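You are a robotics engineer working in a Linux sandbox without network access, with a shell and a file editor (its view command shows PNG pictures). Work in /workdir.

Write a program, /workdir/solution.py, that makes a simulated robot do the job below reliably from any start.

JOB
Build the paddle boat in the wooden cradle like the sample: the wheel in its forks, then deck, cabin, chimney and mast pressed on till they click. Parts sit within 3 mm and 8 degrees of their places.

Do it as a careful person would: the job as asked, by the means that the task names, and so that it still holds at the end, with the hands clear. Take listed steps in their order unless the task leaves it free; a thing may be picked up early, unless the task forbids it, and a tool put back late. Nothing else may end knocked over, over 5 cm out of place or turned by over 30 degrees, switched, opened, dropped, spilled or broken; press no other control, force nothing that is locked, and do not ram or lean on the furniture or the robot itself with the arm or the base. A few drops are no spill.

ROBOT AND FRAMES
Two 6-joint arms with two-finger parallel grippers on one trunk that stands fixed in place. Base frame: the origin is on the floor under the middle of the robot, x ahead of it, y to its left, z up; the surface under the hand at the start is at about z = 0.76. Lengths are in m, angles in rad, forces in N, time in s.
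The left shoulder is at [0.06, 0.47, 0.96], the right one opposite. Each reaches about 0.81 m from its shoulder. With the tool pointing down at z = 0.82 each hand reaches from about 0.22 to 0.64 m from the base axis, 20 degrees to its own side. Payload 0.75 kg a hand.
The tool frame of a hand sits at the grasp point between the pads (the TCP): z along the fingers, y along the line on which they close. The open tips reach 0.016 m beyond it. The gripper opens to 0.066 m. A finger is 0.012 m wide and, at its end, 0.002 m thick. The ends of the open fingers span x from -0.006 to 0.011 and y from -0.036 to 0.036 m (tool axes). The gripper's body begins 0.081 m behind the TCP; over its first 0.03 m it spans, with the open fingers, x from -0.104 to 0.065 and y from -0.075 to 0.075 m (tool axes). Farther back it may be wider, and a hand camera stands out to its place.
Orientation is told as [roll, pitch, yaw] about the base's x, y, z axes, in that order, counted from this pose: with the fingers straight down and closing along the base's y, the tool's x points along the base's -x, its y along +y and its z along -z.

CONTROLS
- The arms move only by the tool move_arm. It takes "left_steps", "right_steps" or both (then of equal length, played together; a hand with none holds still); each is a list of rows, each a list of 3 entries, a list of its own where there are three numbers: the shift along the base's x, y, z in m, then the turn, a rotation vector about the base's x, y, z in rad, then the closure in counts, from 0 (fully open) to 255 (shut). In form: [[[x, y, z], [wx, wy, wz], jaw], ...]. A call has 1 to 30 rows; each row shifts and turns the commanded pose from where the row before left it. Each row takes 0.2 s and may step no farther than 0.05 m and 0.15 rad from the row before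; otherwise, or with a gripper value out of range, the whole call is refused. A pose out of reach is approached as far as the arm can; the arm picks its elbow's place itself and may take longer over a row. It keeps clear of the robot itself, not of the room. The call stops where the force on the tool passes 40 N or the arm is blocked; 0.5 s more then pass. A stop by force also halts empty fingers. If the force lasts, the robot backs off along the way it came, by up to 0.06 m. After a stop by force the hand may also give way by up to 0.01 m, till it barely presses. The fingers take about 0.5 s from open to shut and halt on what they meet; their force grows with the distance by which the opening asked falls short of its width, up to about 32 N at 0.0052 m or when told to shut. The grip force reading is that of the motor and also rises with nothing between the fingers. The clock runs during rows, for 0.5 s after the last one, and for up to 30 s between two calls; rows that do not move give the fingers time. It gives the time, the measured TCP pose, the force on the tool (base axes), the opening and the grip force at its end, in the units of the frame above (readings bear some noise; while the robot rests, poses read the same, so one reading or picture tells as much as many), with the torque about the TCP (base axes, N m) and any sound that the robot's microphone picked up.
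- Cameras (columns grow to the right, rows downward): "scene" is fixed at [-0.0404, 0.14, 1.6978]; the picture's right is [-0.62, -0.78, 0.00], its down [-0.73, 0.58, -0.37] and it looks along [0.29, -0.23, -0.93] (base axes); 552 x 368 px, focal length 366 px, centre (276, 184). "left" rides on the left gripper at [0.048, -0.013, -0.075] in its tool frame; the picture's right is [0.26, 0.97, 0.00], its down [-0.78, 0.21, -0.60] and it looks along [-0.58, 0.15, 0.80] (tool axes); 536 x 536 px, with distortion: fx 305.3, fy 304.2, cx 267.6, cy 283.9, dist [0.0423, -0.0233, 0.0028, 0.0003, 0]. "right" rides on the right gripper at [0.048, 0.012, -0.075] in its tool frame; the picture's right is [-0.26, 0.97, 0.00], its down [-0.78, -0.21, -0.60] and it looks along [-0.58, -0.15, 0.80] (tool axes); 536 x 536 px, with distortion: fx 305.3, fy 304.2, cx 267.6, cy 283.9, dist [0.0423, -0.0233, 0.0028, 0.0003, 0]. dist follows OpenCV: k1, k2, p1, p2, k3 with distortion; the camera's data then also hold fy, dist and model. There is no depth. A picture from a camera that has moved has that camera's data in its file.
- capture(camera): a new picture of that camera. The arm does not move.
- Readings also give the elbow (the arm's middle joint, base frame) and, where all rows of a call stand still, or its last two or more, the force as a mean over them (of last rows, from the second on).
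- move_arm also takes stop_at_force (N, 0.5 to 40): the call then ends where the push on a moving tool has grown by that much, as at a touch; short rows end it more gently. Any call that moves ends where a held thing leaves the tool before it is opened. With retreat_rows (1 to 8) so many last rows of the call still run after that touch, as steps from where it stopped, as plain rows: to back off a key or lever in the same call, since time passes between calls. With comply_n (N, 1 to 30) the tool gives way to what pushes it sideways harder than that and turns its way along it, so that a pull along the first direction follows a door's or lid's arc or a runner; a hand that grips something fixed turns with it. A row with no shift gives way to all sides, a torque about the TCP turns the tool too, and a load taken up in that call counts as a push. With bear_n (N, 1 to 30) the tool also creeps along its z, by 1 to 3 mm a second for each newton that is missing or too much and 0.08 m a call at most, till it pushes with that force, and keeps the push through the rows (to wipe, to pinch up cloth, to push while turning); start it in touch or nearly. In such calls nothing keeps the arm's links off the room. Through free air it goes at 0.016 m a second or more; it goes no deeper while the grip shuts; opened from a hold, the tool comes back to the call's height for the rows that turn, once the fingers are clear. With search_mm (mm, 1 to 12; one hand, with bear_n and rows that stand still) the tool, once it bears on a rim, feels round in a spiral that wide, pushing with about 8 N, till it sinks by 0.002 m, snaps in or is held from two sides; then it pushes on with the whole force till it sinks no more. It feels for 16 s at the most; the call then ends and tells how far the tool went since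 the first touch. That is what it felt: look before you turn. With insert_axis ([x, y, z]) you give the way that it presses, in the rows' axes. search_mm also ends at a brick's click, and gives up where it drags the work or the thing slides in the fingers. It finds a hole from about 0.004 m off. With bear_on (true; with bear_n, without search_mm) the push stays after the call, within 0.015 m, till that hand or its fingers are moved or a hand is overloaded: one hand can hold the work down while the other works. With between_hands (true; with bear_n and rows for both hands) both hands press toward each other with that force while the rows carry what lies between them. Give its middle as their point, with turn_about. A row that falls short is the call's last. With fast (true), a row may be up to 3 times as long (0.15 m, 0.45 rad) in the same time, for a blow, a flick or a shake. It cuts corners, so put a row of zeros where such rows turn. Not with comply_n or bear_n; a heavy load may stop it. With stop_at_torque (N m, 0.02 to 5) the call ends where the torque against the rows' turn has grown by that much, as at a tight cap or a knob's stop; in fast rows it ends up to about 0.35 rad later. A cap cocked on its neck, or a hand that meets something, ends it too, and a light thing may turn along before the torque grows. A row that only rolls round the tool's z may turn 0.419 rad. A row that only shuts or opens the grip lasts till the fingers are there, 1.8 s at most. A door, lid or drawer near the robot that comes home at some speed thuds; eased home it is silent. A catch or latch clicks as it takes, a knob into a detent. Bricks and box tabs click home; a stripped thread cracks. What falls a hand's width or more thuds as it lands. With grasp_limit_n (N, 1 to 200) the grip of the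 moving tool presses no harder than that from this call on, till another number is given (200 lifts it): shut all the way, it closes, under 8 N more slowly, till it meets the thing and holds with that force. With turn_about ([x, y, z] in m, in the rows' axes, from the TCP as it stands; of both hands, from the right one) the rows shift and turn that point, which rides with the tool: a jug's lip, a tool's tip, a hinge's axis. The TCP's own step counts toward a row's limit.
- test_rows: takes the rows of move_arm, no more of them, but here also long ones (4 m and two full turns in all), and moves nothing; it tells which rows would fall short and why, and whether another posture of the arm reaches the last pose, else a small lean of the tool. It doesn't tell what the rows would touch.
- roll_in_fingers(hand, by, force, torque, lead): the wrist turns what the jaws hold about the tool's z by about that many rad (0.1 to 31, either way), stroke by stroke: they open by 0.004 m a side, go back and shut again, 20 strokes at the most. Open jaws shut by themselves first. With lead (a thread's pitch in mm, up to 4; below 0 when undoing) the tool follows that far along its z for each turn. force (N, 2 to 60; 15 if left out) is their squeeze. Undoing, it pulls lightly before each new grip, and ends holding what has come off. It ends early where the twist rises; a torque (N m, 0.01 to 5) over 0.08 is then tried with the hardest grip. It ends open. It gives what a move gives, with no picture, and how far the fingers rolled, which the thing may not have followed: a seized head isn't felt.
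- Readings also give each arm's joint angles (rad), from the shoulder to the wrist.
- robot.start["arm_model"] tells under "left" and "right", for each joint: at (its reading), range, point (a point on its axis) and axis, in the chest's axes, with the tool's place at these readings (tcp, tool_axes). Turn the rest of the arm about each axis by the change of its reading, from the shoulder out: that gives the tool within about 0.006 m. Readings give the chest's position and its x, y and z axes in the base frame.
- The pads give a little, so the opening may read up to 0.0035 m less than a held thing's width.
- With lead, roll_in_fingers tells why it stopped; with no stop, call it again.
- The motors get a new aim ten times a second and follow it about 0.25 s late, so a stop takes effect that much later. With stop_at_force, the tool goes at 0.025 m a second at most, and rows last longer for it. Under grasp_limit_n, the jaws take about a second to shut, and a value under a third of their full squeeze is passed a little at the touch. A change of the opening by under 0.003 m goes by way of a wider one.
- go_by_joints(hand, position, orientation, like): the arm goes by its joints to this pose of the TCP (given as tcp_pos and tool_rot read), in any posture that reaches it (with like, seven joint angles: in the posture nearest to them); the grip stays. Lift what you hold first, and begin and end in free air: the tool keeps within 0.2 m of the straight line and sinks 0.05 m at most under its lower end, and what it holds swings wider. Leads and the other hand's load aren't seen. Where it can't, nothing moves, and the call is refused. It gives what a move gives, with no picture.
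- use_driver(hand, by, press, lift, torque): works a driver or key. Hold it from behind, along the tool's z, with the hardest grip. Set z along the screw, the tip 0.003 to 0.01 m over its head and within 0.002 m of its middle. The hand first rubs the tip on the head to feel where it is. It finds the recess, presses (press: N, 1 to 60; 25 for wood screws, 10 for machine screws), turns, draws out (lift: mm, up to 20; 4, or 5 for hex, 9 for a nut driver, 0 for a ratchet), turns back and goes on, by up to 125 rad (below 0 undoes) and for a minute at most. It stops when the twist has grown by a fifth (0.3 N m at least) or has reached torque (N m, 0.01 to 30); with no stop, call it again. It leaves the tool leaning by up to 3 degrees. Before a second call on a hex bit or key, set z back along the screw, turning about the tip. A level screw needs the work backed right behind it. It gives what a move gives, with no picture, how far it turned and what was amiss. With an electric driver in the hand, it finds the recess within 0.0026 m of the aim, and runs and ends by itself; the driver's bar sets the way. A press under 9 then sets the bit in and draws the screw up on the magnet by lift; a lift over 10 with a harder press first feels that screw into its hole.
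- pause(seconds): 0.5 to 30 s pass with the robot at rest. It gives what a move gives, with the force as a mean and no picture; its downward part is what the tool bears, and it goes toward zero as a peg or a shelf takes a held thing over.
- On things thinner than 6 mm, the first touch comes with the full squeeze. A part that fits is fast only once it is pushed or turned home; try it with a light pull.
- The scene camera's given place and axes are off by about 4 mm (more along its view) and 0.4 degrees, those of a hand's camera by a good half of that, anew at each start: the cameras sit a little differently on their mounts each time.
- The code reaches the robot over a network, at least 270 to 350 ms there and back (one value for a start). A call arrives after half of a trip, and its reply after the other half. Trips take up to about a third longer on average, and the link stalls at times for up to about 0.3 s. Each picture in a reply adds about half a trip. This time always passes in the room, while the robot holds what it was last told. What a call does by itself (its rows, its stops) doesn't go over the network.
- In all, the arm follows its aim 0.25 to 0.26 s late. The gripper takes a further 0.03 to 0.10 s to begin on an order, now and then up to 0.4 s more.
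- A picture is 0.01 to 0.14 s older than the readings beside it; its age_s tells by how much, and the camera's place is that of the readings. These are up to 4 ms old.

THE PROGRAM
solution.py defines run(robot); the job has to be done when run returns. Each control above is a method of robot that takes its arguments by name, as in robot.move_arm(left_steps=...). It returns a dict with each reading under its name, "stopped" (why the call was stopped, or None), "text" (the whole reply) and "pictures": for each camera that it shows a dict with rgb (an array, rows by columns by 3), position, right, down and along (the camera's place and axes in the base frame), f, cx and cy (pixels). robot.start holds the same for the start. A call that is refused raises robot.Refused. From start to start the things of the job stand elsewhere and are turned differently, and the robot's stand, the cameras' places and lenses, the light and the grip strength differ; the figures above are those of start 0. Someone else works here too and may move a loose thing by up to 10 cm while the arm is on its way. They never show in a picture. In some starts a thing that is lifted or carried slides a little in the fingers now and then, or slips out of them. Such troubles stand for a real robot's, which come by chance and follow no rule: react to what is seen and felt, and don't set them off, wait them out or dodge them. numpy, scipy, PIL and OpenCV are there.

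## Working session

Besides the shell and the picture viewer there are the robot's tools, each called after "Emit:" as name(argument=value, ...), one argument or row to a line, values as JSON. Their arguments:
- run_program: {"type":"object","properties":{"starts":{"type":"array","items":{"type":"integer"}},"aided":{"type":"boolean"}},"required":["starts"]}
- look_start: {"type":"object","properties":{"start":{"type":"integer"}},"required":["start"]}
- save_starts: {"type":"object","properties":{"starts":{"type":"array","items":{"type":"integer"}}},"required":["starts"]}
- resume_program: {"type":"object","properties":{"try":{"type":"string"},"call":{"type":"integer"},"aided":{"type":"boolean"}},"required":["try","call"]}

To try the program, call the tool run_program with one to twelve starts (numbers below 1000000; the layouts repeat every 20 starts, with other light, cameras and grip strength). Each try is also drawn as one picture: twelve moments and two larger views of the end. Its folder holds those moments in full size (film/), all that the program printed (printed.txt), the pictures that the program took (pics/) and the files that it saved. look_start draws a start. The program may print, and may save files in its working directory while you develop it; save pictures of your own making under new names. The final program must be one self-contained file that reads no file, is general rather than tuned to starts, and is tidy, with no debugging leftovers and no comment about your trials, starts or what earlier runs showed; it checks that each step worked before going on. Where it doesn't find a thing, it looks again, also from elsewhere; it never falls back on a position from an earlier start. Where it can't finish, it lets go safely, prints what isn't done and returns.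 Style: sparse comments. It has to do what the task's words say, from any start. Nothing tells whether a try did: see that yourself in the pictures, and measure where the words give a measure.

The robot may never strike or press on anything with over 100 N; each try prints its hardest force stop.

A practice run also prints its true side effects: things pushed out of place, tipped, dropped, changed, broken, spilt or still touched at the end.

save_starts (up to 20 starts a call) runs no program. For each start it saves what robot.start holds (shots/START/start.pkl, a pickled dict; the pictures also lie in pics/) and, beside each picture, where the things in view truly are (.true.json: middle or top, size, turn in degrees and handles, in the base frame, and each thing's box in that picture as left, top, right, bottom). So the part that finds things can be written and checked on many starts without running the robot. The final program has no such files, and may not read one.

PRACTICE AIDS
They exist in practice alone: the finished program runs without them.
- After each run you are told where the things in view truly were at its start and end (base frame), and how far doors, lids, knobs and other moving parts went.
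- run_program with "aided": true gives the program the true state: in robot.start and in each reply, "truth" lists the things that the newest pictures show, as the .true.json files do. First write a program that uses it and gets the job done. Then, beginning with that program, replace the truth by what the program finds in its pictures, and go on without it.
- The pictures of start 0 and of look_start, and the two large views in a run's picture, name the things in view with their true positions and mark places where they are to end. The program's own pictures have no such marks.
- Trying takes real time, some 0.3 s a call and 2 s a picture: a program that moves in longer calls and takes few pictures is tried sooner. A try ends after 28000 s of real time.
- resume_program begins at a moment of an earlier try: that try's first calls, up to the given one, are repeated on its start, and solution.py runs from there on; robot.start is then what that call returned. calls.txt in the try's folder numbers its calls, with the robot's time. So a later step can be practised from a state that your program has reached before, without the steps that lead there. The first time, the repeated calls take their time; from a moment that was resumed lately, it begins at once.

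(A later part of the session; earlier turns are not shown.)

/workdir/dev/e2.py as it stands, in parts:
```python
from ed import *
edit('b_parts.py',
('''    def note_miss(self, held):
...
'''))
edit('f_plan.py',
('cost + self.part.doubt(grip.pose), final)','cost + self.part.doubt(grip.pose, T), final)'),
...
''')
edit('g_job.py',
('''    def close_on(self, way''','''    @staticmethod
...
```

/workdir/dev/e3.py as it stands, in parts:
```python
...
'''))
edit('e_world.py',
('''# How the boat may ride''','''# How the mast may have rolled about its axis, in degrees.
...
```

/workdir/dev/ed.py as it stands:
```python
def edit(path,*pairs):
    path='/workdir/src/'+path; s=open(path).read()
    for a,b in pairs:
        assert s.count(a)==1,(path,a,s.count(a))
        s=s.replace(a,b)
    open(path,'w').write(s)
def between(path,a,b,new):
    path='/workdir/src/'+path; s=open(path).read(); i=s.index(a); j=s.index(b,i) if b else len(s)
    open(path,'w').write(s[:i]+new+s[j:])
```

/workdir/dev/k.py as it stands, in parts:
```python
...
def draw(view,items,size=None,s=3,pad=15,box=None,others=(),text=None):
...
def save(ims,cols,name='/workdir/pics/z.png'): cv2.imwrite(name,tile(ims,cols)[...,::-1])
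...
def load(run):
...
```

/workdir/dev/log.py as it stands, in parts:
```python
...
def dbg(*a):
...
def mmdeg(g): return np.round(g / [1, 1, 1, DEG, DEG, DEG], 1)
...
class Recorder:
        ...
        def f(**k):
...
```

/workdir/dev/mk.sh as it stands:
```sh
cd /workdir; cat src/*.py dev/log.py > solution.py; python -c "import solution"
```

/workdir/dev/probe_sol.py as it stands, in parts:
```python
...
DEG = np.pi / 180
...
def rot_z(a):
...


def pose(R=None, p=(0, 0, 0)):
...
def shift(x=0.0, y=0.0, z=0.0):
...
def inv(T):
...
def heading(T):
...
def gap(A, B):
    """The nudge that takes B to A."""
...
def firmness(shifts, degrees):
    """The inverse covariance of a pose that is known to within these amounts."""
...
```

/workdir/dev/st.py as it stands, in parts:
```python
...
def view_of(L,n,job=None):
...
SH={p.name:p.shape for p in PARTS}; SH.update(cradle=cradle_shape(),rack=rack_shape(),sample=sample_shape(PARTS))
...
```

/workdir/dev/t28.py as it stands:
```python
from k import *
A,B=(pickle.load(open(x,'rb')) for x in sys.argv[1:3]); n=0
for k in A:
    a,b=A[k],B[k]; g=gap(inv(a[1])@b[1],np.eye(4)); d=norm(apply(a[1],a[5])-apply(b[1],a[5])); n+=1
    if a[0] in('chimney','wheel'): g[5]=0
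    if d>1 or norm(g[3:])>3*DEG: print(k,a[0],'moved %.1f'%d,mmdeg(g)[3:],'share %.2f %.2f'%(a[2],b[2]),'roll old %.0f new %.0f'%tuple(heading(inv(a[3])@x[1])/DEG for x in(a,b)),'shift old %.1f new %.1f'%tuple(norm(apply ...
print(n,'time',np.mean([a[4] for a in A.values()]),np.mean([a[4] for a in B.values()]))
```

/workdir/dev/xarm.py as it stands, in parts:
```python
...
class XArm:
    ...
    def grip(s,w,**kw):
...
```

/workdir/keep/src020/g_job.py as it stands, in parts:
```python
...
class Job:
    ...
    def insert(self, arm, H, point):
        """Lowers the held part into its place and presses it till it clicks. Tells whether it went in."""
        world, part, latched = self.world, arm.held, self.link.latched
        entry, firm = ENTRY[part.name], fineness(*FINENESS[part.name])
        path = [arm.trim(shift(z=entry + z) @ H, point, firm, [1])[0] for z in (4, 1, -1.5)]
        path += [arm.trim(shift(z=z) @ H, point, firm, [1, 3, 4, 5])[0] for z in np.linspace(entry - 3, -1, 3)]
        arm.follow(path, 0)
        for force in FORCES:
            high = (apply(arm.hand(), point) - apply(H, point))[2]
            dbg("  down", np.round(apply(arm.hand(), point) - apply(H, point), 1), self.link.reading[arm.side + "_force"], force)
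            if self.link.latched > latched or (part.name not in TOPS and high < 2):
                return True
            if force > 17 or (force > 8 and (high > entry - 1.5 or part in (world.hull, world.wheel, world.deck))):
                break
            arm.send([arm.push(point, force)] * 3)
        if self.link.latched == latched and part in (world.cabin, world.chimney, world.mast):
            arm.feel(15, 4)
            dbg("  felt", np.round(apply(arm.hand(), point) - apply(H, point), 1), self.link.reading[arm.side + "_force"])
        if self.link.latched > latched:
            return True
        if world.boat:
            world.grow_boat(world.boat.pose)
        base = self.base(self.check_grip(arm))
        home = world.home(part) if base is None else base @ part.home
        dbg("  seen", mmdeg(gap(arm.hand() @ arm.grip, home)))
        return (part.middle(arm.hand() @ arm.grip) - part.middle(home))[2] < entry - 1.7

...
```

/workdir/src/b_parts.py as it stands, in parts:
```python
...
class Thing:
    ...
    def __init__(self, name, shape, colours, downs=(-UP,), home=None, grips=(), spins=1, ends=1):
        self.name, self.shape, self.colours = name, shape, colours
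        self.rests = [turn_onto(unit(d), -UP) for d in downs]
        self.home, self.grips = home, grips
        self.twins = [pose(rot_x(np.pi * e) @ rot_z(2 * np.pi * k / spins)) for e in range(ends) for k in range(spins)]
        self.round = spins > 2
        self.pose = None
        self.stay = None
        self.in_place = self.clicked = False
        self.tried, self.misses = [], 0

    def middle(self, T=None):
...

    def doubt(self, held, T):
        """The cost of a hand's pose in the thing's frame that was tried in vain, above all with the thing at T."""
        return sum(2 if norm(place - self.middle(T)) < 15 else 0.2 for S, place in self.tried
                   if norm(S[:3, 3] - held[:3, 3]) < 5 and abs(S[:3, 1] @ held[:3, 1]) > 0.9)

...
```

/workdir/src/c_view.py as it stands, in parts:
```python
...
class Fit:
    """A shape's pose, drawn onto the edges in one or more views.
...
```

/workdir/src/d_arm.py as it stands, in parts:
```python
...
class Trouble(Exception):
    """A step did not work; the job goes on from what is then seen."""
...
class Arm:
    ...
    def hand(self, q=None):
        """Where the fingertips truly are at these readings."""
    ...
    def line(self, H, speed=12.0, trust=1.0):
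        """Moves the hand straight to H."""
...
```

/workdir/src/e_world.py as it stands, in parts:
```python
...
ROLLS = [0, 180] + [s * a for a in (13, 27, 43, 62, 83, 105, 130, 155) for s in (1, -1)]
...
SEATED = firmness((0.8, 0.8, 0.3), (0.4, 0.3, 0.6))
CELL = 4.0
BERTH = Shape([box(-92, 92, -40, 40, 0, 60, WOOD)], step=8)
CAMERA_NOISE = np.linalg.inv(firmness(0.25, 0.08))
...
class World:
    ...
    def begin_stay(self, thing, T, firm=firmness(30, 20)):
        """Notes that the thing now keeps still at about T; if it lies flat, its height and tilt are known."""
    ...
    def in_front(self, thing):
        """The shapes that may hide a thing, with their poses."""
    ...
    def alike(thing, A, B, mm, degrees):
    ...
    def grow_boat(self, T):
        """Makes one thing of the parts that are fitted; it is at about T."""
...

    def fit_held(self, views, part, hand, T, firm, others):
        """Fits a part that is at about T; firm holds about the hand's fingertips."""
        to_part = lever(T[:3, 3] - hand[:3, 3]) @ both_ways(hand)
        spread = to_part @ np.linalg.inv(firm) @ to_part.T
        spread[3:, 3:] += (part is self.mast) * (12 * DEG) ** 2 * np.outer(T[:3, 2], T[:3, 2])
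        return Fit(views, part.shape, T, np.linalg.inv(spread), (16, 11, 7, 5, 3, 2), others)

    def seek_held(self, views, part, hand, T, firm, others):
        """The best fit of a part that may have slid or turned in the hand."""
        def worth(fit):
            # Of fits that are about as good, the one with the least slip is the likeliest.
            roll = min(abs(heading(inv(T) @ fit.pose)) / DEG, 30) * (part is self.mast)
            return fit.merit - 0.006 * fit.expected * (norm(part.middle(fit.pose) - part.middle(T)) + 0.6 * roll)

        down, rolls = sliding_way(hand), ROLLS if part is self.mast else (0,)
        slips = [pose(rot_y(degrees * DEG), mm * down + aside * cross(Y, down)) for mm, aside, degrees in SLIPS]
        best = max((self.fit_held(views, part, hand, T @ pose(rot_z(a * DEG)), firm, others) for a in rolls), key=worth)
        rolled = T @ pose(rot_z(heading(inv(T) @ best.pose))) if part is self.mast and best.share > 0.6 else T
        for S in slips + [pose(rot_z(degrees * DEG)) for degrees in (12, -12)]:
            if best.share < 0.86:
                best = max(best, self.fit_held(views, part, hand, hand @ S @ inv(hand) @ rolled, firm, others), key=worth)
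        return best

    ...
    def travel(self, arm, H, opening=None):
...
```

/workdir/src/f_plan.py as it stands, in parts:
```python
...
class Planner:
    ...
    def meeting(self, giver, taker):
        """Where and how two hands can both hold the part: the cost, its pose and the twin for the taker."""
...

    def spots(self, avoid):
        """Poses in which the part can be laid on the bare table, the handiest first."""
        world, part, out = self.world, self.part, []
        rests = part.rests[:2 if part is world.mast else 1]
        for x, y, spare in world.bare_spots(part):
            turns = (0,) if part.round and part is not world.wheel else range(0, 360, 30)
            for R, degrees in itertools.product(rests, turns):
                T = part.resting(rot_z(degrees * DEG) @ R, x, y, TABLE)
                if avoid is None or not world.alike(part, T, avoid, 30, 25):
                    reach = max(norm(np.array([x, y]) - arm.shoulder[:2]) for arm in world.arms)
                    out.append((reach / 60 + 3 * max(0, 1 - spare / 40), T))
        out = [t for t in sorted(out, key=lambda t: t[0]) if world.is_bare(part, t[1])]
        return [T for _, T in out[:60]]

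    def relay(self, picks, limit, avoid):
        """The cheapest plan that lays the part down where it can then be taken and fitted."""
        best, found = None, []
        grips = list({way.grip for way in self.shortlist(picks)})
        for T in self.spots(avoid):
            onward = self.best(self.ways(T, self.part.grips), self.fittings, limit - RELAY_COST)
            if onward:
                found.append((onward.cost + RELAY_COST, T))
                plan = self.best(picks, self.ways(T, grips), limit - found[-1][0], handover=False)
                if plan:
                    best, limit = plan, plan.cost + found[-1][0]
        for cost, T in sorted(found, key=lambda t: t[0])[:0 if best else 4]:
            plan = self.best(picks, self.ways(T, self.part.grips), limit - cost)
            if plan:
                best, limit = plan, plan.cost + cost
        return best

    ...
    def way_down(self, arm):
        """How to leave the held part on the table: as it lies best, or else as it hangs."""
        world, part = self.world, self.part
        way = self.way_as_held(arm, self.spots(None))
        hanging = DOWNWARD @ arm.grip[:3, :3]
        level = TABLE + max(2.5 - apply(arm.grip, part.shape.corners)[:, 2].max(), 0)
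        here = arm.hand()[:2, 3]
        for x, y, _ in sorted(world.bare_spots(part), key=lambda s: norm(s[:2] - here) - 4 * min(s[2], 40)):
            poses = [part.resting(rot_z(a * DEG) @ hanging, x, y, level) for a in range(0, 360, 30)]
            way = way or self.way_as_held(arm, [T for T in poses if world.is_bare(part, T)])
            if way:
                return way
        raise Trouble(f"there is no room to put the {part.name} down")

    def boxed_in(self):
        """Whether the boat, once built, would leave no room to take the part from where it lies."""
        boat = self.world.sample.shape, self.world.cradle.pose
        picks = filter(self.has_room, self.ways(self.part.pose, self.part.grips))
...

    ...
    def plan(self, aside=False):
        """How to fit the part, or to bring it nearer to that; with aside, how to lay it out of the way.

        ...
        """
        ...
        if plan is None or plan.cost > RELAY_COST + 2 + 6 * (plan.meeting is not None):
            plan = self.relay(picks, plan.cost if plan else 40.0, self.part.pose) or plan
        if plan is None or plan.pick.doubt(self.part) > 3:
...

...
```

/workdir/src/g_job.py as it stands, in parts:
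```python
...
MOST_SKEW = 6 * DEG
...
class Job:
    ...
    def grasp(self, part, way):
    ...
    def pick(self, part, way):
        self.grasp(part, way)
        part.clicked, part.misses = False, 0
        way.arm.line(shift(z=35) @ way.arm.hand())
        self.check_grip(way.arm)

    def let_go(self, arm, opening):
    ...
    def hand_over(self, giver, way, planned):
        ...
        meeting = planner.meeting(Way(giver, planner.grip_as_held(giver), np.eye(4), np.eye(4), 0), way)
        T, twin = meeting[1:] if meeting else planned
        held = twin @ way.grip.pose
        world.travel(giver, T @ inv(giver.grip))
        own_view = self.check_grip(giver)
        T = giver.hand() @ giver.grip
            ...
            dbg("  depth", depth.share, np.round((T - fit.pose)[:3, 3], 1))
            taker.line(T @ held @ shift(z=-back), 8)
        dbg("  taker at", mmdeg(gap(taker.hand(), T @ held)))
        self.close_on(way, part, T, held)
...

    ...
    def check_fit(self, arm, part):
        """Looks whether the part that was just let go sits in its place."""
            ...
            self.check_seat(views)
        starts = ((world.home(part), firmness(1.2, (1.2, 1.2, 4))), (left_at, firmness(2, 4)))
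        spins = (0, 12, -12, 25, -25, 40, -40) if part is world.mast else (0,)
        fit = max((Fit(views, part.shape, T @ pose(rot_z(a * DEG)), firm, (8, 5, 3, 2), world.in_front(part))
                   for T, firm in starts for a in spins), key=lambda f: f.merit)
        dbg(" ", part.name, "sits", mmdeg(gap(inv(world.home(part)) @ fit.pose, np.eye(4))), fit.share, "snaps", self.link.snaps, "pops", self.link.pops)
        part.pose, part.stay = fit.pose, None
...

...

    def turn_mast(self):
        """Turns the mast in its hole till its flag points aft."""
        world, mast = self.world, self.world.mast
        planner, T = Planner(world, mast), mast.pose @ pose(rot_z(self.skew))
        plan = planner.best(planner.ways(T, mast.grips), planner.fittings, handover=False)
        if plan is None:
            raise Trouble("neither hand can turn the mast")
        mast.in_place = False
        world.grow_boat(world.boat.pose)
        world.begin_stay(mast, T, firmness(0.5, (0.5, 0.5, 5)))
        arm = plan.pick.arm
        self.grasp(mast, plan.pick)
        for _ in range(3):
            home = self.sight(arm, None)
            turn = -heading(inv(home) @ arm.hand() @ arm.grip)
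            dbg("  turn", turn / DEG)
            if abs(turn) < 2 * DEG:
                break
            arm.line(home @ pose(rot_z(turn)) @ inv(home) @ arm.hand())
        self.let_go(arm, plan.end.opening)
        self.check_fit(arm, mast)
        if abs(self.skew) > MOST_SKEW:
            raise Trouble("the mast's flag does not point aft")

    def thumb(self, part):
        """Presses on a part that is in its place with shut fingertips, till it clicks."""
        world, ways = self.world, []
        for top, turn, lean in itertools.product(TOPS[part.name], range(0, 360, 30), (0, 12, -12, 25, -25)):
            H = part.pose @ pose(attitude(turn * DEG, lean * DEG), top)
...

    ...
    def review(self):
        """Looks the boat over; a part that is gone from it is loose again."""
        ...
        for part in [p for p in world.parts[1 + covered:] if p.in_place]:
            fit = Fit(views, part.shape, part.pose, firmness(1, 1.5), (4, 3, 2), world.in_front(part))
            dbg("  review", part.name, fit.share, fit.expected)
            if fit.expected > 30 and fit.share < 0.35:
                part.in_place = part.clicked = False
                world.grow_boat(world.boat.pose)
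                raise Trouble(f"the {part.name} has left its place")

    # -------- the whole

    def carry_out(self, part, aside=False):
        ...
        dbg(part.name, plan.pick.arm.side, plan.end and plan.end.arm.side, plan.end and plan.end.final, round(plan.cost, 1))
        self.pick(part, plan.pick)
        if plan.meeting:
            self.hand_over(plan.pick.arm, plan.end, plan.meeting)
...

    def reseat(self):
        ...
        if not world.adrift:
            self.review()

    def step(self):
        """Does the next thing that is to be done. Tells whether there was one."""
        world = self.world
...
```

```bash
cd /workdir/dev; cat > e4.py <<'EOF'
from ed import *
edit('b_parts.py',
('''        self.tried, self.misses = [], 0
''','''        self.tried, self.dead_ends, self.misses = [], [], 0
'''),
('''    def doubt(self, held, T):
''','''    def note_pick(self):
        self.tried = [(held, np.full(3, np.inf)) for held, _ in self.tried]
        self.clicked, self.misses = False, 0

    def doubt(self, held, T):
'''))
edit('f_plan.py',
('''    def spots(self, avoid):
''','''    def spots(self, *avoid):
'''),
('''                if avoid is None or not world.alike(part, T, avoid, 30, 25):
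''','''                if not any(world.alike(part, T, S, 30, 25) for S in (*avoid, *part.dead_ends)):
'''),
('''    def relay(self, picks, limit, avoid):
''','''    def relay(self, picks, limit):
'''),
('''        for T in self.spots(avoid):
''','''        for T in self.spots(self.part.pose):
'''),
('''self.spots(None))''','''self.spots())'''),
('''plan.cost if plan else 40.0, self.part.pose) or plan''','''plan.cost if plan else 40.0) or plan'''),
('''    def boxed_in(self):
''','''    def way_to_turn(self, T, by):
        """The best way to take the upright mast at T and turn it, with the camera on the side of its flag, or None."""
        ways = self.ways(T, [g for g in self.part.grips if g.fits and g.pose[0, 0] < 0])
        for way in ways:
            effort = self.effort(way.arm, T @ pose(rot_z(by)) @ way.grip.pose)
            way.cost += (20 if effort is None else effort) + 40 * (1 + way.hand[2, 2])
        return min(filter(self.has_room, ways), key=lambda way: way.cost, default=None)

    def boxed_in(self):
'''))
edit('e_world.py',
('''    def fit_held(self, views''','''    def fit_fitted(self, views, part, starts):
        """The best fit of a part from these starts, each a pose and a firmness; the mast may be turned anyhow."""
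        return max((Fit(views, part.shape, T @ pose(rot_z(a * DEG)), firm, (8, 5, 3, 2), self.in_front(part))
                    for T, firm in starts for a in (ROLLS if part is self.mast else (0,))), key=lambda f: f.merit)

    def fit_held(self, views'''),
('''                best = max(best, self.fit_held(views, part, hand, hand @ S @ inv(hand) @ rolled, firm, others), key=worth)
''','''                start = hand @ S @ inv(hand) @ rolled
                best = max(best, self.fit_held(views, part, hand, start, firm, others), key=worth)
'''),
('''CELL = 4.0
''','''FITTED = firmness(1.2, (1.2, 1.2, 4))
CELL = 4.0
'''))
edit('g_job.py',
('''        part.clicked, part.misses = False, 0
''','''        part.note_pick()
'''),
('''        T, twin = meeting[1:] if meeting else planned
        held = twin @ way.grip.pose
        world.travel(giver, T @ inv(giver.grip))
''','''        due, twin = meeting[1:] if meeting else planned
        held = twin @ way.grip.pose
        world.travel(giver, due @ inv(giver.grip))
'''),
('''            taker.line(T @ held @ shift(z=-back), 8)
''','''            if not world.alike(part, T, due, 25, 30):
                giver.grip = giver.taken = inv(giver.hand()) @ T
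                raise Trouble(f"the {part.name} has shifted in the fingers")
            taker.line(T @ held @ shift(z=-back), 8)
'''),
('''        starts = ((world.home(part), firmness(1.2, (1.2, 1.2, 4))), (left_at, firmness(2, 4)))
        spins = (0, 12, -12, 25, -25, 40, -40) if part is world.mast else (0,)
        fit = max((Fit(views, part.shape, T @ pose(rot_z(a * DEG)), firm, (8, 5, 3, 2), world.in_front(part))
                   for T, firm in starts for a in spins), key=lambda f: f.merit)
''','''        fit = world.fit_fitted(views, part, [(world.home(part), FITTED), (left_at, firmness(2, 4))])
'''),
('''            fit = Fit(views, part.shape, part.pose, firmness(1, 1.5), (4, 3, 2), world.in_front(part))
            dbg("  review", part.name, fit.share, fit.expected)
''','''            fit = Fit(views, part.shape, part.pose, firmness(1, 1.5), (4, 3, 2), world.in_front(part))
            if part is world.mast:
                turned = world.fit_fitted(views, part, [(part.pose, FITTED)])
                if turned.share > max(fit.share + 0.08, 0.6):
                    self.skew = heading(inv(part.pose) @ turned.pose)
                dbg("  flag", heading(inv(part.pose) @ turned.pose) / DEG, turned.share)
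            dbg("  review", part.name, fit.share, fit.expected)
'''),
('''            self.review()
            return False
        return True
''','''            self.review()
            return abs(self.skew) > MOST_SKEW
        return True
'''),
('''        self.pick(part, plan.pick)
''','''        if plan.end is None and not part.misses:
            part.dead_ends.append(part.pose)
        self.pick(part, plan.pick)
'''))
between('g_job.py','    def turn_mast(self):','    def thumb(self','''    def turn_mast(self):
        """Turns the mast in its hole towards aft. The pole slips in the fingers, so the hand goes by the flag."""
        world, mast, before = self.world, self.world.mast, self.skew
        T = mast.pose @ pose(rot_z(before))
        way = Planner(world, mast).way_to_turn(T, -np.clip(before, -1, 1) - np.sign(before) * 20 * DEG)
        if way is None:
            raise Trouble("neither hand can turn the mast")
        arm, mast.in_place = way.arm, False
        world.grow_boat(world.boat.pose)
        world.begin_stay(mast, T, firmness(0.5, (0.5, 0.5, 5)))
        self.grasp(mast, way)
        for _ in range(10):
            view = arm.view()
            base = world.base(view)
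            home = world.home(mast) if base is None else base @ mast.home
            fit = world.fit_fitted([view], mast, [(home, FITTED)])
            skew = heading(inv(home) @ fit.pose)
            H = home @ pose(rot_z(-np.clip(skew, -0.5, 0.5))) @ inv(home) @ arm.hand()
            dbg("  turn", skew / DEG, fit.share, fit.count, mmdeg(gap(fit.pose, home)), link_force(arm))
            if abs(skew) < 2.5 * DEG or fit.share < 0.5 or Planner.effort(arm, H, 0.03) is None:
                break
            arm.line(H)
        self.let_go(arm, way.opening)
        self.check_fit(arm, mast)
        if abs(self.skew) > max(MOST_SKEW, abs(before) - 3 * DEG):
            raise Trouble("the mast's flag does not point aft")

''')
edit('g_job.py',(', link_force(arm))',', self.link.reading[arm.side + "_force"])'))
EOF
python e4.py; cd ..; awk 'length>120{print FILENAME": "FNR}' src/*.py; sh dev/mk.sh; sleep 200; cat /tmp/old.log /tmp/new.log; ls -la /tmp/old.pkl /tmp/new.pkl
```

```text
src/e_world.py: 256
src/g_job.py: 332
src/g_job.py: 406
src/g_job.py: 441
src/g_job.py: 519
-rw-r--r-- 1 agent agent 51779 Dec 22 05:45 /tmp/new.pkl
-rw-r--r-- 1 agent agent 51779 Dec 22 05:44 /tmp/old.pkl
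```

```bash
cd /workdir/dev; python t28.py /tmp/old.pkl /tmp/new.pkl; cd ..; for l in 332 406 441 519; do sed -n ${l}p src/g_job.py | cut -c1-60; done; sed -n 256p src/e_world.py | cut -c1-50
```

```text
('055_start6101', (98,)) mast moved 13.8 [-0.5 -0.9 89.7] share 0.73 0.91 roll old -3 new 87 shift old 4.1 new 15.3
('055_start6101', (99,)) mast moved 14.3 [-0.3 -0.5 88.3] share 0.72 0.91 roll old 1 new 90 shift old 0.9 new 14.9
('055_start6101', (100,)) mast moved 18.9 [ -1.1  -1.2 102.8] share 0.91 0.91 roll old 3 new 106 shift old 6.0 new 16.4
('055_start6101', (102, 101)) mast moved 16.1 [  0.1   0.  102.4] share 0.76 0.91 roll old -0 new 102 shift old 11.3 new 23.4
('055_start6101', (104, 103)) mast moved 16.2 [  0.3   0.  103. ] share 0.77 0.93 roll old 1 new 104 shift old 0.4 new 16.4
('055_start6106', (21,)) mast moved 2.9 [3.2 1.5 3. ] share 0.93 0.86 roll old -12 new -9 shift old 3.0 new 0.4
('055_start6106', (101, 100)) mast moved 9.4 [ -0.6  -0.3 -53.6] share 0.89 0.88 roll old 33 new -21 shift old 5.6 new 4.1
('055_start6106', (103, 102)) mast moved 9.5 [ -1.1  -0.8 -51.3] share 0.74 0.87 roll old -1 new -52 shift old 0.6 new 9.3
('055_start6106', (107, 106)) mast moved 9.4 [ -0.9  -0.7 -50.7] share 0.81 0.93 roll old -1 new -51 shift old 0.2 new 9.3
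('055_start6106', (135,)) mast moved 2.3 [-0.6 -2.7  3.3] share 0.84 0.73 roll old -5 new -2 shift old 2.7 new 0.7
('055_start6106', (136,)) mast moved 2.6 [-0.1  4.8  5.6] share 0.75 0.82 roll old -0 new 5 shift old 2.9 new 0.9
('055_start6106', (199,)) mast moved 2.7 [-0.3  4.6  0.7] share 0.69 0.89 roll old -21 new -21 shift old 3.7 new 4.0
('055_start6106', (213,)) mast moved 1.8 [-0.  -0.1  9.9] share 0.77 0.88 roll old -5 new 5 shift old 3.0 new 3.2
('055_start6106', (221,)) mast moved 2.9 [-1.1 -5.2  2.7] share 0.87 0.72 roll old -5 new -2 shift old 2.8 new 1.0
('055_start6106', (222,)) mast moved 1.5 [-0.5  0.1  9.6] share 0.85 0.91 roll old 4 new 14 shift old 0.9 new 2.3
('055_start6106', (244,)) mast moved 5.4 [-1.1 -5.8 12.9] share 0.81 0.80 roll old -3 new 10 shift old 2.8 new 5.9
('055_start6106', (245,)) mast moved 2.9 [-0.6 -5.6  5.6] share 0.91 0.82 roll old -6 new -0 shift old 2.7 new 0.4
('055_start6106', (261,)) mast moved 7.4 [-0.4 -1.7 -4.9] share 0.79 0.77 roll old 7 new 2 shift old 5.7 new 1.9
('053_start6014', (83,)) mast moved 10.0 [ 4.9 -2.9 79.4] share 0.69 0.83 roll old -7 new 72 shift old 4.1 new 12.8
('053_start6014', (90,)) mast moved 3.7 [ 2.8 -0.3 -0.9] share 0.80 0.79 roll old 1 new 0 shift old 3.6 new 0.5
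('053_start6014', (91,)) mast moved 3.4 [-0.1 -0.5  0.1] share 0.88 0.87 roll old 7 new 7 shift old 3.4 new 0.4
('053_start6014', (92,)) mast moved 4.3 [-0.4  0.9 -0.2] share 0.95 0.92 roll old 2 new 1 shift old 4.7 new 0.8
121 time 0.3570478573318355 0.7497532899714698
            dbg("  down", np.round(apply(arm.hand(), point) 
        dbg(" ", part.name, "sits", mmdeg(gap(inv(world.home
            dbg("  turn", skew / DEG, fit.share, fit.count, 
        dbg(part.name, plan.pick.arm.side, plan.end and plan
            dbg2("    guess", np.round(thing.middl
```

```bash
cd /workdir/dev; grep -n "" ../runs/053_start6014/dbg.txt | tail -42; cat > t29.py <<'EOF'
from st import *
A,B=(pickle.load(open(x,'rb')) for x in ('/tmp/old.pkl','/tmp/new.pkl'))
ims=[]
for run,n in (('053_start6014',83),('053_start6014',90),('055_start6101',98)):
    L=load(run); f=next(f for f in L['notes'] if f['kind']=='fit' and f['caller']=='fit_held' and f['views'][0][0]==n)
    v=view_of(L,n); v.pose=f['views'][0][1]
    for D in (A,B):
        ims.append(draw(v,[(SH['mast'],D[run,(n,)][1])],400,pad=40,text=f'{n} {D[run,(n,)][2]:.2f}'))
save(ims,2)
EOF
python t29.py
```

```text
65:[299/96]   look 13.61
66:[310/98]   watched [-0.4  0.1  0.3 -0.1 -0.2  0.1] 0.86
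67:[310/98]   look 2.82
68:[321/100]   watched [ 0.  -0.   4.7  0.2  0.1 -0.6] 0.88
69:[321/100]   look 3.57
70:[332/102]   watched [-0.4  0.  -0.2 -0.1 -0.6  0.2] 0.87
71:[332/102]   look 6.49
72:[339/104]   watched [ 0.6 -0.1  0.1  0.1  0.6  0.2] 0.94
73:[339/104]   look 2.16
74:[341/104]   down [ 1.6 -1.5  4.4] [-6.6, 6.0, 7.8] 4
75:[342/104]   down [ 0.7 -0.1  4.8] [-6.5, 5.7, -1.0] 8
76:[343/104]   down [ 0.5 -0.   4.4] [-1.2, 0.8, 1.8] 12
77:[345/106]   watched [-0.3  0.1 -0.2 -0.  -0.4 -0.2] 0.88
78:[345/106]   seen [ 0.6 -0.   4.7 -0.6  0.5  0.1]
79:[351/108]   watched [-0.3 -0.   0.8  0.1  0.2  0.2] 0.91
80:[351/108]   look 9.16
81:[360/110]   watched [ 0.2  0.1 -0.5 -0.1 -0.1 -0.1] 0.93
82:[360/110]   look 2.32
83:[363/112]   watched [ 0.4 -0.1 -0.1  0.   0.4  0. ] 0.91
84:[363/112]   look 2.18
85:[373/114]   watched [-0.3  0.1 -0.1 -0.1 -0.4 -0.1] 0.94
86:[373/114]   look 1.0
87:[374/114]   down [-1.9  1.7  5.1] [-6.7, 7.0, 6.9] 4
88:[375/114]   down [-1.6  1.4  5.4] [3.3, -3.3, 4.3] 8
89:[376/114]   down [-1.6  1.4  5.1] [6.0, -6.5, 7.4] 12
90:[378/116]   watched [-0.2 -0.1  0.   0.2 -0.2 -0.4] 0.92
91:[378/116]   seen [-2.2  1.1  5.3 -0.1 -1.4  0.2]
92:[384/118]   watched [ 0.   0.1  0.3 -0.1  0.3  0.4] 0.93
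93:[384/118]   look 13.27
94:[388/120]   watched [ 0.5 -0.1 -0.   0.1  0.4 -0. ] 0.93
95:[388/120]   look 2.29
96:[398/122]   watched [-0.1  0.   0.  -0.  -0.1  0.1] 0.92
97:[398/122]   look 0.82
98:[399/122]   heard snap
99:[399/122]   down [-0.   0.9 -0. ] [-4.2, 6.6, 2.4] 4
100:[405/124]   seat [ 0.9 -0.3  0.5 -0.  -0.1 -0.2] 0.94 851
101:[405/124]   mast sits [-0.1  0.   0.2  0.1  0.1  0.2] 0.98 snaps 4 pops 0
102:[409/126]   seat [ 0.8 -0.3  0.3 -0.2 -0.  -0.1] 0.92 1121
103:[409/126]   review deck 0.95 346
104:[409/126]   review cabin 0.95 333
105:[409/126]   review chimney 0.92 258
106:[409/126]   review mast 0.97 232
```

View /workdir/pics/z.png

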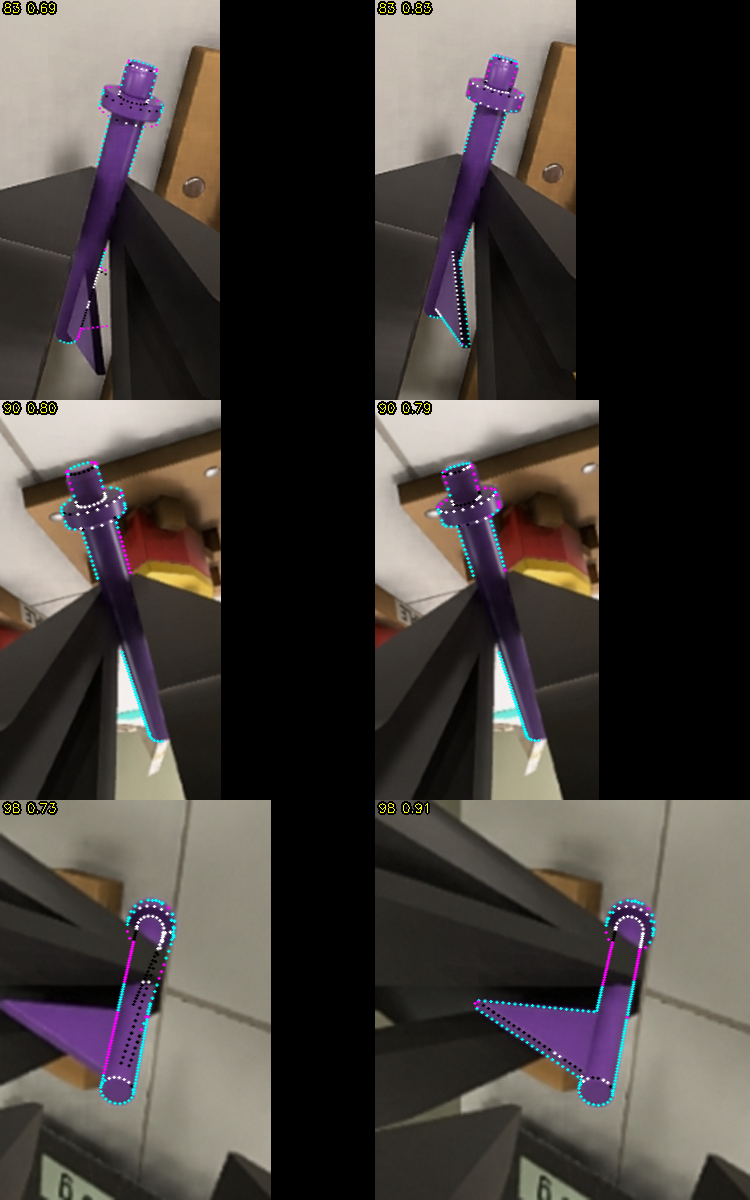

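```bash
cd /workdir; sh dev/mk.sh; echo "resume_from('055_start6101', 329)" >> solution.py; sed -n 325,333p runs/055_start6101/calls.txt | cut -c1-120; ls runs | tail -3
```

```text
325 812.2 s move_arm
326 814.5 s move_arm
327 814.8 s capture
328 819.9 s move_arm
329 820.2 s capture
330 825.5 s move_arm
331 825.9 s capture
332 830.1 s move_arm
333 830.5 s capture
055_start6107
055_start6108
055_start6109
```

Emit:
resume_program(
  try="055_start6101",
  call=329,
)

```text
start 6101: the program ran to its end; ended at 1060 s after 101 calls; force stops 0; side effects: none; picture: runs/056_start6101/film.png
truly, at the start (base frame, m): red hull middle [0.393, 0.327, 0.774], turned -9.0 degrees; green paddle wheel middle [0.471, 0.204, 0.779], turned -105.0 degrees; yellow deck middle [0.415, -0.221, 0.766], turned 169.0 degrees; blue cabin middle [0.471, -0.088, 0.778], turned -14.0 degrees; orange chimney middle [0.582, -0.024, 0.782], turned -106.0 degrees; purple mast middle [0.438, 0.009, 0.774], turned -126.0 degrees; glued sample boat middle [0.552, 0.126, 0.817], turned -90.0 degrees; marker pen middle [0.605, 0.15, 0.769], turned -78.0 degrees; kitchen scale tare button middle [0.569, -0.205, 0.779], slid to -0.0 (shut 0.0, open 0.002)
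truly, at the end (base frame, m): red hull middle [0.424, 0.064, 0.784], turned -90.0 degrees; green paddle wheel middle [0.423, 0.128, 0.791], turned -90.0 degrees; yellow deck middle [0.424, 0.064, 0.798], turned -90.0 degrees; blue cabin middle [0.424, 0.054, 0.816], turned 90.0 degrees; orange chimney middle [0.424, 0.09, 0.82], turned -163.0 degrees; purple mast middle [0.424, 0.026, 0.831], turned 89.0 degrees; kitchen scale tare button middle [0.569, -0.205, 0.779], slid to -0.0 (shut 0.0, open 0.002); glued sample boat middle [0.552, 0.126, 0.817], turned -90.0 degrees
truly, parts that move: kitchen scale tare button slides from 0 (shut) to 2 (open) mm: -0 at the start, -0 to -0 on the way, -0 at the end; sealer timer turns from -120 (shut) to 120 (open) degrees: -51.4 at the start, -51.4 to -51.4 on the way, -51.4 at the end; tool cupboard door turns from 0 (shut) to 108 (open) degrees: 0 at the start, 0 to 0 on the way, 0 at the end; top stock drawer slides from 0 (shut) to 475 (open) mm: 0 at the start, 0 to 0 on the way, 0 at the end; sealer arm turns from -20 (shut) to 0 (open) degrees: -20 at the start, -20 to -20 on the way, -20 at the end
the mast has left its place
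The boat is built.
calls 101 pictures 32 real 257 cpu 45
```

```bash
cd /workdir; cat runs/056_start6101/dbg.txt; sh dev/mk.sh; echo "resume_from('055_start6106', 352)" >> solution.py
```

```text
[4/2]   seat [0.3 0.4 0.6 0.  0.5 0. ] 0.56 682
[4/2]   review deck 0.78 362
[4/2]   review cabin 0.89 307
[4/2]   review chimney 0.7 265
[4/2]   flag -127.68 0.14
[4/2]   review mast 0.04 283
[4/2] !! the mast has left its place
[8/4]   seat [ 0.7  0.2  0.1 -0.2  0.2 -0. ] 0.94 785
[8/4]   review deck 0.95 363
[8/4]   review cabin 0.94 313
[8/4]   review chimney 0.92 215
[12/6]   seeking mast
[18/9] mast right 3.3
[28/11]   at grip 1 [-1.9  1.6  0.6 -0.8 -0.7  0.2]
[42/15] mast right left True 7.9
[50/17]   at grip 0 [-0.6 -0.3  0.6 -0.2  0.5 -0.1]
[53/18]   slid [ -0.7  -0.4   0.2 -31.5   0.6   0.5] 0.93
[57/20]   other hand sees [ 1.2 -1.8  0.8  1.   0.2 -0.6] 0.98 109
[57/20]   depth 0.89 [-0.2  0.1  0.4]
[59/21]   other hand sees [ 0.3 -0.5  0.3  0.  -0.2 -0.1] 0.96 107
[59/21]   depth 0.87 [-0.1  0.   0.2]
[60/21]   taker at [ 0.4 -0.4  1.5  0.2  0.  -0. ]
[65/22]   slid [ 4.4 -0.3 -5.5 -0.3  1.6 -0.3] 0.91
[70/24]   watched [-0.9  0.4  5.6  0.5 -1.4  0.1] 0.92
[70/24]   look 5.13
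[81/26]   watched [ 0.2 -0.2  0.3  0.2 -0.3 -0.2] 0.87
[81/26]   look 8.1
[87/28]   watched [-0.3  0.2  0.  -0.2  0.1  0.1] 0.96
[87/28]   look 1.14
[88/28]   down [-0.   0.2  0.6] [-4.1, 7.1, 4.1] 4
[89/28]   heard snap
[89/28]   down [-0.   0.3  0.4] [5.3, -5.3, 0.9] 8
[96/30]   seat [-0.1 -0.8  0.4 -0.2  0.2  0. ] 0.95 833
[96/30]   mast sits [-0.1 -0.1 -0.1 -0.1  0.1 -0.7] 0.97 snaps 5 pops 0
[100/32]   seat [-0.1 -0.8  0.4 -0.2  0.1  0.1] 0.92 1180
[100/32]   review deck 0.97 410
[100/32]   review cabin 0.96 342
[100/32]   review chimney 0.79 215
[100/32]   flag -1.21 0.95
[100/32]   review mast 0.95 257
```

Emit:
resume_program(
  try="055_start6106",
  call=352,
)

```text
start 6106: the program ran to its end; ended at 3544 s after 1140 calls; force stops 0; side effects: none; picture: runs/057_start6106/film.png
truly, at the start (base frame, m): red hull middle [0.355, 0.258, 0.774], turned 20.0 degrees; green paddle wheel middle [0.409, 0.104, 0.779], turned -128.0 degrees; yellow deck middle [0.307, -0.251, 0.766], turned -101.0 degrees; blue cabin middle [0.526, -0.115, 0.778], turned -55.0 degrees; orange chimney middle [0.462, -0.193, 0.782], turned 91.0 degrees; purple mast middle [0.405, -0.159, 0.768], turned -19.0 degrees; glued sample boat middle [0.502, 0.026, 0.817], turned -90.0 degrees; kitchen scale tare button middle [0.519, -0.305, 0.779], slid to -0.0 (shut 0.0, open 0.002); marker pen middle [0.555, 0.05, 0.769], turned -78.0 degrees
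truly, at the end (base frame, m): red hull middle [0.374, -0.036, 0.784], turned -90.0 degrees; green paddle wheel middle [0.374, 0.028, 0.791], turned -90.0 degrees; yellow deck middle [0.374, -0.036, 0.798], turned -90.0 degrees; blue cabin middle [0.374, -0.047, 0.816], turned -91.0 degrees; orange chimney middle [0.117, -0.124, 0.055], turned 37.0 degrees; purple mast middle [0.518, -0.116, 0.764], turned 63.0 degrees; kitchen scale tare button middle [0.519, -0.305, 0.779], slid to -0.0 (shut 0.0, open 0.002); kitchen scale middle [0.605, -0.25, 0.769], turned -90.0 degrees
truly, parts that move: kitchen scale tare button slides from 0 (shut) to 2 (open) mm: -0 at the start, -0 to -0 on the way, -0 at the end; sealer timer turns from -120 (shut) to 120 (open) degrees: -51.4 at the start, -51.4 to -51.4 on the way, -51.4 at the end; sealer arm turns from -20 (shut) to 0 (open) degrees: -20 at the start, -20 to -20 on the way, -20 at the end; tool cupboard door turns from 0 (shut) to 108 (open) degrees: 0 at the start, 0 to 0 on the way, 0 at the end; top stock drawer slides from 0 (shut) to 475 (open) mm: 0 at the start, 0 to 0 on the way, 0 at the end; second stock drawer slides from 0 (shut) to 475 (open) mm: 0 at the start, 0 to 0 on the way, 0 at the end
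the mast is not where it was
the boat does not sit in the cradle
the hull is nowhere to be seen
the hull is nowhere to be seen
the hull is nowhere to be seen
the wheel has left its place
the arm was stopped: stopped in row 4 (left hand): the held thing left the tool; the commanded pose is now the measured one
the arm was stopped: stopped in row 4 (left hand): the held thing left the tool; the commanded pose is now the measured one
the chimney is nowhere to be seen
the chimney is nowhere to be seen
the chimney is nowhere to be seen
the chimney is nowhere to be seen
the chimney is nowhere to be seen
the chimney is nowhere to be seen
the chimney is nowhere to be seen
neither hand can get at the chimney
the chimney is nowhere to be seen
the chimney is nowhere to be seen
the chimney is nowhere to be seen
the chimney is nowhere to be seen
the chimney is nowhere to be seen
Not fitted: chimney, mast
calls 1140 pictures 487 real 2719 cpu 467
```

```bash
cd /workdir; cat runs/057_start6106/dbg.txt
```

```text
[2/1] !! the mast is not where it was
[6/3]   seat [-0.8  0.5  0.   0.1 -0.  -0.2] 0.25 213
[12/6]   seat [-0.9  0.4  0.1 -0.   0.1  0.2] 0.3 426
[12/6] !! the boat does not sit in the cradle
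[16/8] mast right 5.0
[25/10]   at grip 0 [-0.6  0.   0.1 -0.1  0.3 -0.1]
[28/11]   slid [ 2.6 13.4 -2.2  3.3  1.5 20. ] 0.62
[40/14]   seeking hull
[61/23]   seeking hull
[105/43] !! the hull is nowhere to be seen
[117/48]   seeking hull
[131/55]   seeking hull
[175/75] !! the hull is nowhere to be seen
[175/75]   seeking hull
[190/82]   seeking hull
[230/100] !! the hull is nowhere to be seen
[230/100]   seeking hull
[240/105]   seat [-0.7 -0.9  0.1  0.  -0.3  0. ] 0.54 275
[240/105]   review wheel 0.14 232
[240/105] !! the wheel has left its place
[244/107]   seat [-0.7 -0.9  0.1 -0.  -0.3  0.1] 0.49 276
[250/110]   seat [-0.7 -1.   0.1 -0.5 -0.1 -0.1] 0.51 472
[266/117] deck left left False 2.0
[277/119]   at grip 2 [-0.5 -0.4 -0.6  0.5  0.5  0. ]
[292/123]   seeking wheel
[302/128] deck left left True 2.1
[311/130]   at grip 1 [ 1.9 -1.4 -0.4 -0.1  0.3  0.1]
[313/130] stopped in row 4 (left hand): the held thing left the tool; the commanded pose is now the measured one
[313/130] !! the arm was stopped: stopped in row 4 (left hand): the held thing left the tool; the commanded pose is now the measured one
[320/132]   seat [-0.4 -0.5  0.6  0.3 -0.4  0.2] 0.63 335
[320/132]   review wheel 0.68 169
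[325/134] deck left left True 2.1
[335/136]   at grip 1 [ 0.5 -1.6 -0.8  0.1 -0.   0.2]
[337/136] stopped in row 4 (left hand): the held thing left the tool; the commanded pose is now the measured one
[337/136] !! the arm was stopped: stopped in row 4 (left hand): the held thing left the tool; the commanded pose is now the measured one
[343/138]   seat [-0.6 -0.5  0.4  0.1 -0.2  0. ] 0.72 367
[343/138]   review wheel 0.73 174
[348/140] deck left left True 2.1
[355/142]   at grip 0 [ 1.2 -0.8  0.7  0.   0.1 -0.2]
[360/144]   slid [0.6 0.2 3.  0.1 4.9 0.1] 0.99
[362/145]   look 3.74
[369/146]   look 1.43
[374/147]   look 0.62
[375/147]   down [-0.  -0.1  1. ] [-3.4, 5.3, 3.1] 4
[376/147]   down [-0.5  1.2  0.4] [-3.4, 5.7, 0.3] 8
[377/147]   heard snap
[377/147]   down [0.2 1.5 0.6] [-5.8, 7.6, 2.5] 12
[382/149]   seat [-0.9 -0.7  0.2 -0.6  0.2 -0.2] 0.93 720
[382/149]   deck sits [-0.1 -0.   0.  -0.1 -0.  -0.1] 0.95 snaps 5 pops 0
[387/151] cabin right right True 3.3
[398/153]   at grip 1 [ 1.1  0.9  1.4 -0.8  0.7 -0.1]
[403/155]   look 8.78
[407/156]   look 1.6
[409/157]   look 1.33
[410/157]   down [ 0.7 -1.1  1.4] [0.5, 0.6, 4.4] 4
[411/157]   down [ 0.4 -1.2  0.9] [5.2, 10.7, 1.2] 8
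[412/157]   heard snap
[412/157]   down [ 0.3 -1.6  0.7] [2.6, 2.4, 0.8] 12
[417/159]   seat [ 0.3 -0.9  0.5 -0.3 -0.1 -0.3] 0.83 668
[417/159]   cabin sits [-0.3  0.5 -0.2  1.3  0.7 -0.1] 0.95 snaps 6 pops 0
[418/159]   seeking chimney
[428/164]   seeking chimney
[459/178] !! the chimney is nowhere to be seen
[463/180]   seat [ 0.3 -0.9  0.3 -0.3 -0.2 -0.2] 0.86 764
[463/180]   review deck 0.97 332
[463/180]   review cabin 0.98 311
[475/185]   seeking chimney
[488/192]   seeking chimney
[525/208] !! the chimney is nowhere to be seen
[529/210]   seat [ 0.3 -0.9  0.3 -0.4 -0.1 -0.3] 0.86 769
[529/210]   review deck 0.96 332
[529/210]   review cabin 0.98 312
[529/210]   seeking chimney
[543/217]   seeking chimney
[579/233] !! the chimney is nowhere to be seen
[583/235]   seat [ 0.4 -0.9  0.3 -0.3 -0.2 -0.2] 0.86 746
[583/235]   review deck 0.97 326
[583/235]   review cabin 0.98 306
[583/235]   seeking chimney
[595/240]   seeking chimney
[631/256] !! the chimney is nowhere to be seen
[635/258]   seat [ 0.3 -0.9  0.3 -0.4 -0.1 -0.2] 0.86 770
[635/258]   review deck 0.96 335
[635/258]   review cabin 0.97 312
[647/263]   seeking chimney
[660/270]   seeking chimney
[696/286] !! the chimney is nowhere to be seen
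[700/288]   seat [ 0.3 -0.9  0.3 -0.4 -0.2 -0.2] 0.84 754
[700/288]   review deck 0.95 335
[700/288]   review cabin 0.97 313
[700/288]   seeking chimney
[714/295]   seeking chimney
[750/311] !! the chimney is nowhere to be seen
[754/313]   seat [ 0.3 -0.9  0.3 -0.3 -0.2 -0.3] 0.85 756
[754/313]   review deck 0.97 331
[754/313]   review cabin 0.98 312
[754/313]   seeking chimney
[768/320]   seeking chimney
[799/334] !! the chimney is nowhere to be seen
[803/336]   seat [ 0.3 -0.9  0.3 -0.3 -0.2 -0.2] 0.84 733
[803/336]   review deck 0.96 332
[803/336]   review cabin 0.95 303
[819/343]   seeking chimney
[831/348]   seeking chimney
[863/362] !! neither hand can get at the chimney
[868/364]   seat [ 0.9 -0.3  1.3 -0.5 -0.1 -0.3] 0.47 500
[874/367]   seat [ 0.3 -0.9  0.3 -0.4 -0.2 -0.3] 0.81 1157
[874/367]   review deck 0.63 365
[874/367]   review cabin 0.72 307
[875/367]   seeking chimney
[880/370]   seeking chimney
[917/386] !! the chimney is nowhere to be seen
[921/388]   seat [ 0.3 -0.9  0.3 -0.4 -0.2 -0.2] 0.84 749
[921/388]   review deck 0.97 332
[921/388]   review cabin 0.98 307
[921/388]   seeking chimney
[937/395]   seeking chimney
[968/409] !! the chimney is nowhere to be seen
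[972/411]   seat [ 0.3 -0.8  0.3 -0.4 -0.2 -0.2] 0.87 744
[972/411]   review deck 0.98 330
[972/411]   review cabin 0.97 313
[984/416]   seeking chimney
[997/423]   seeking chimney
[1034/439] !! the chimney is nowhere to be seen
[1038/441]   seat [ 0.3 -0.9  0.3 -0.3 -0.2 -0.2] 0.84 740
[1038/441]   review deck 0.97 331
[1038/441]   review cabin 0.95 299
[1038/441]   seeking chimney
[1052/448]   seeking chimney
[1093/466] !! the chimney is nowhere to be seen
[1097/468]   seat [ 0.3 -0.9  0.3 -0.4 -0.2 -0.2] 0.85 751
[1097/468]   review deck 0.96 331
[1097/468]   review cabin 0.98 313
[1097/468]   seeking chimney
[1103/471]   seeking chimney
[1139/487] !! the chimney is nowhere to be seen
```

View /workdir/runs/057_start6106/film.png

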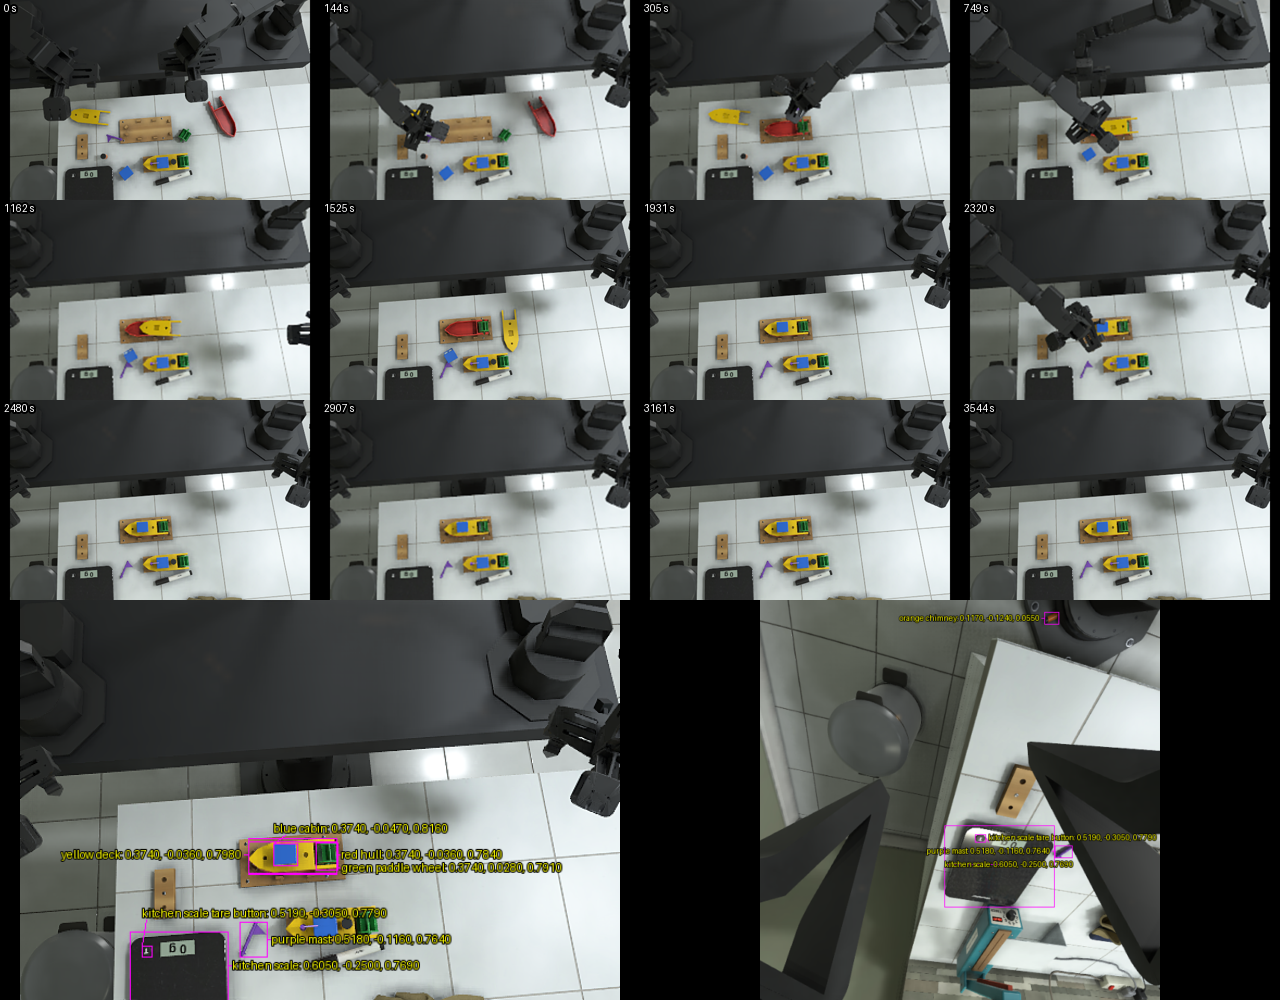

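```bash
cd /workdir/dev; python st.py 057_start6106 "[0,1,2,3,4,5,6,7,8,9,10,11]" 330 4 full
```

```text
(no output)
```

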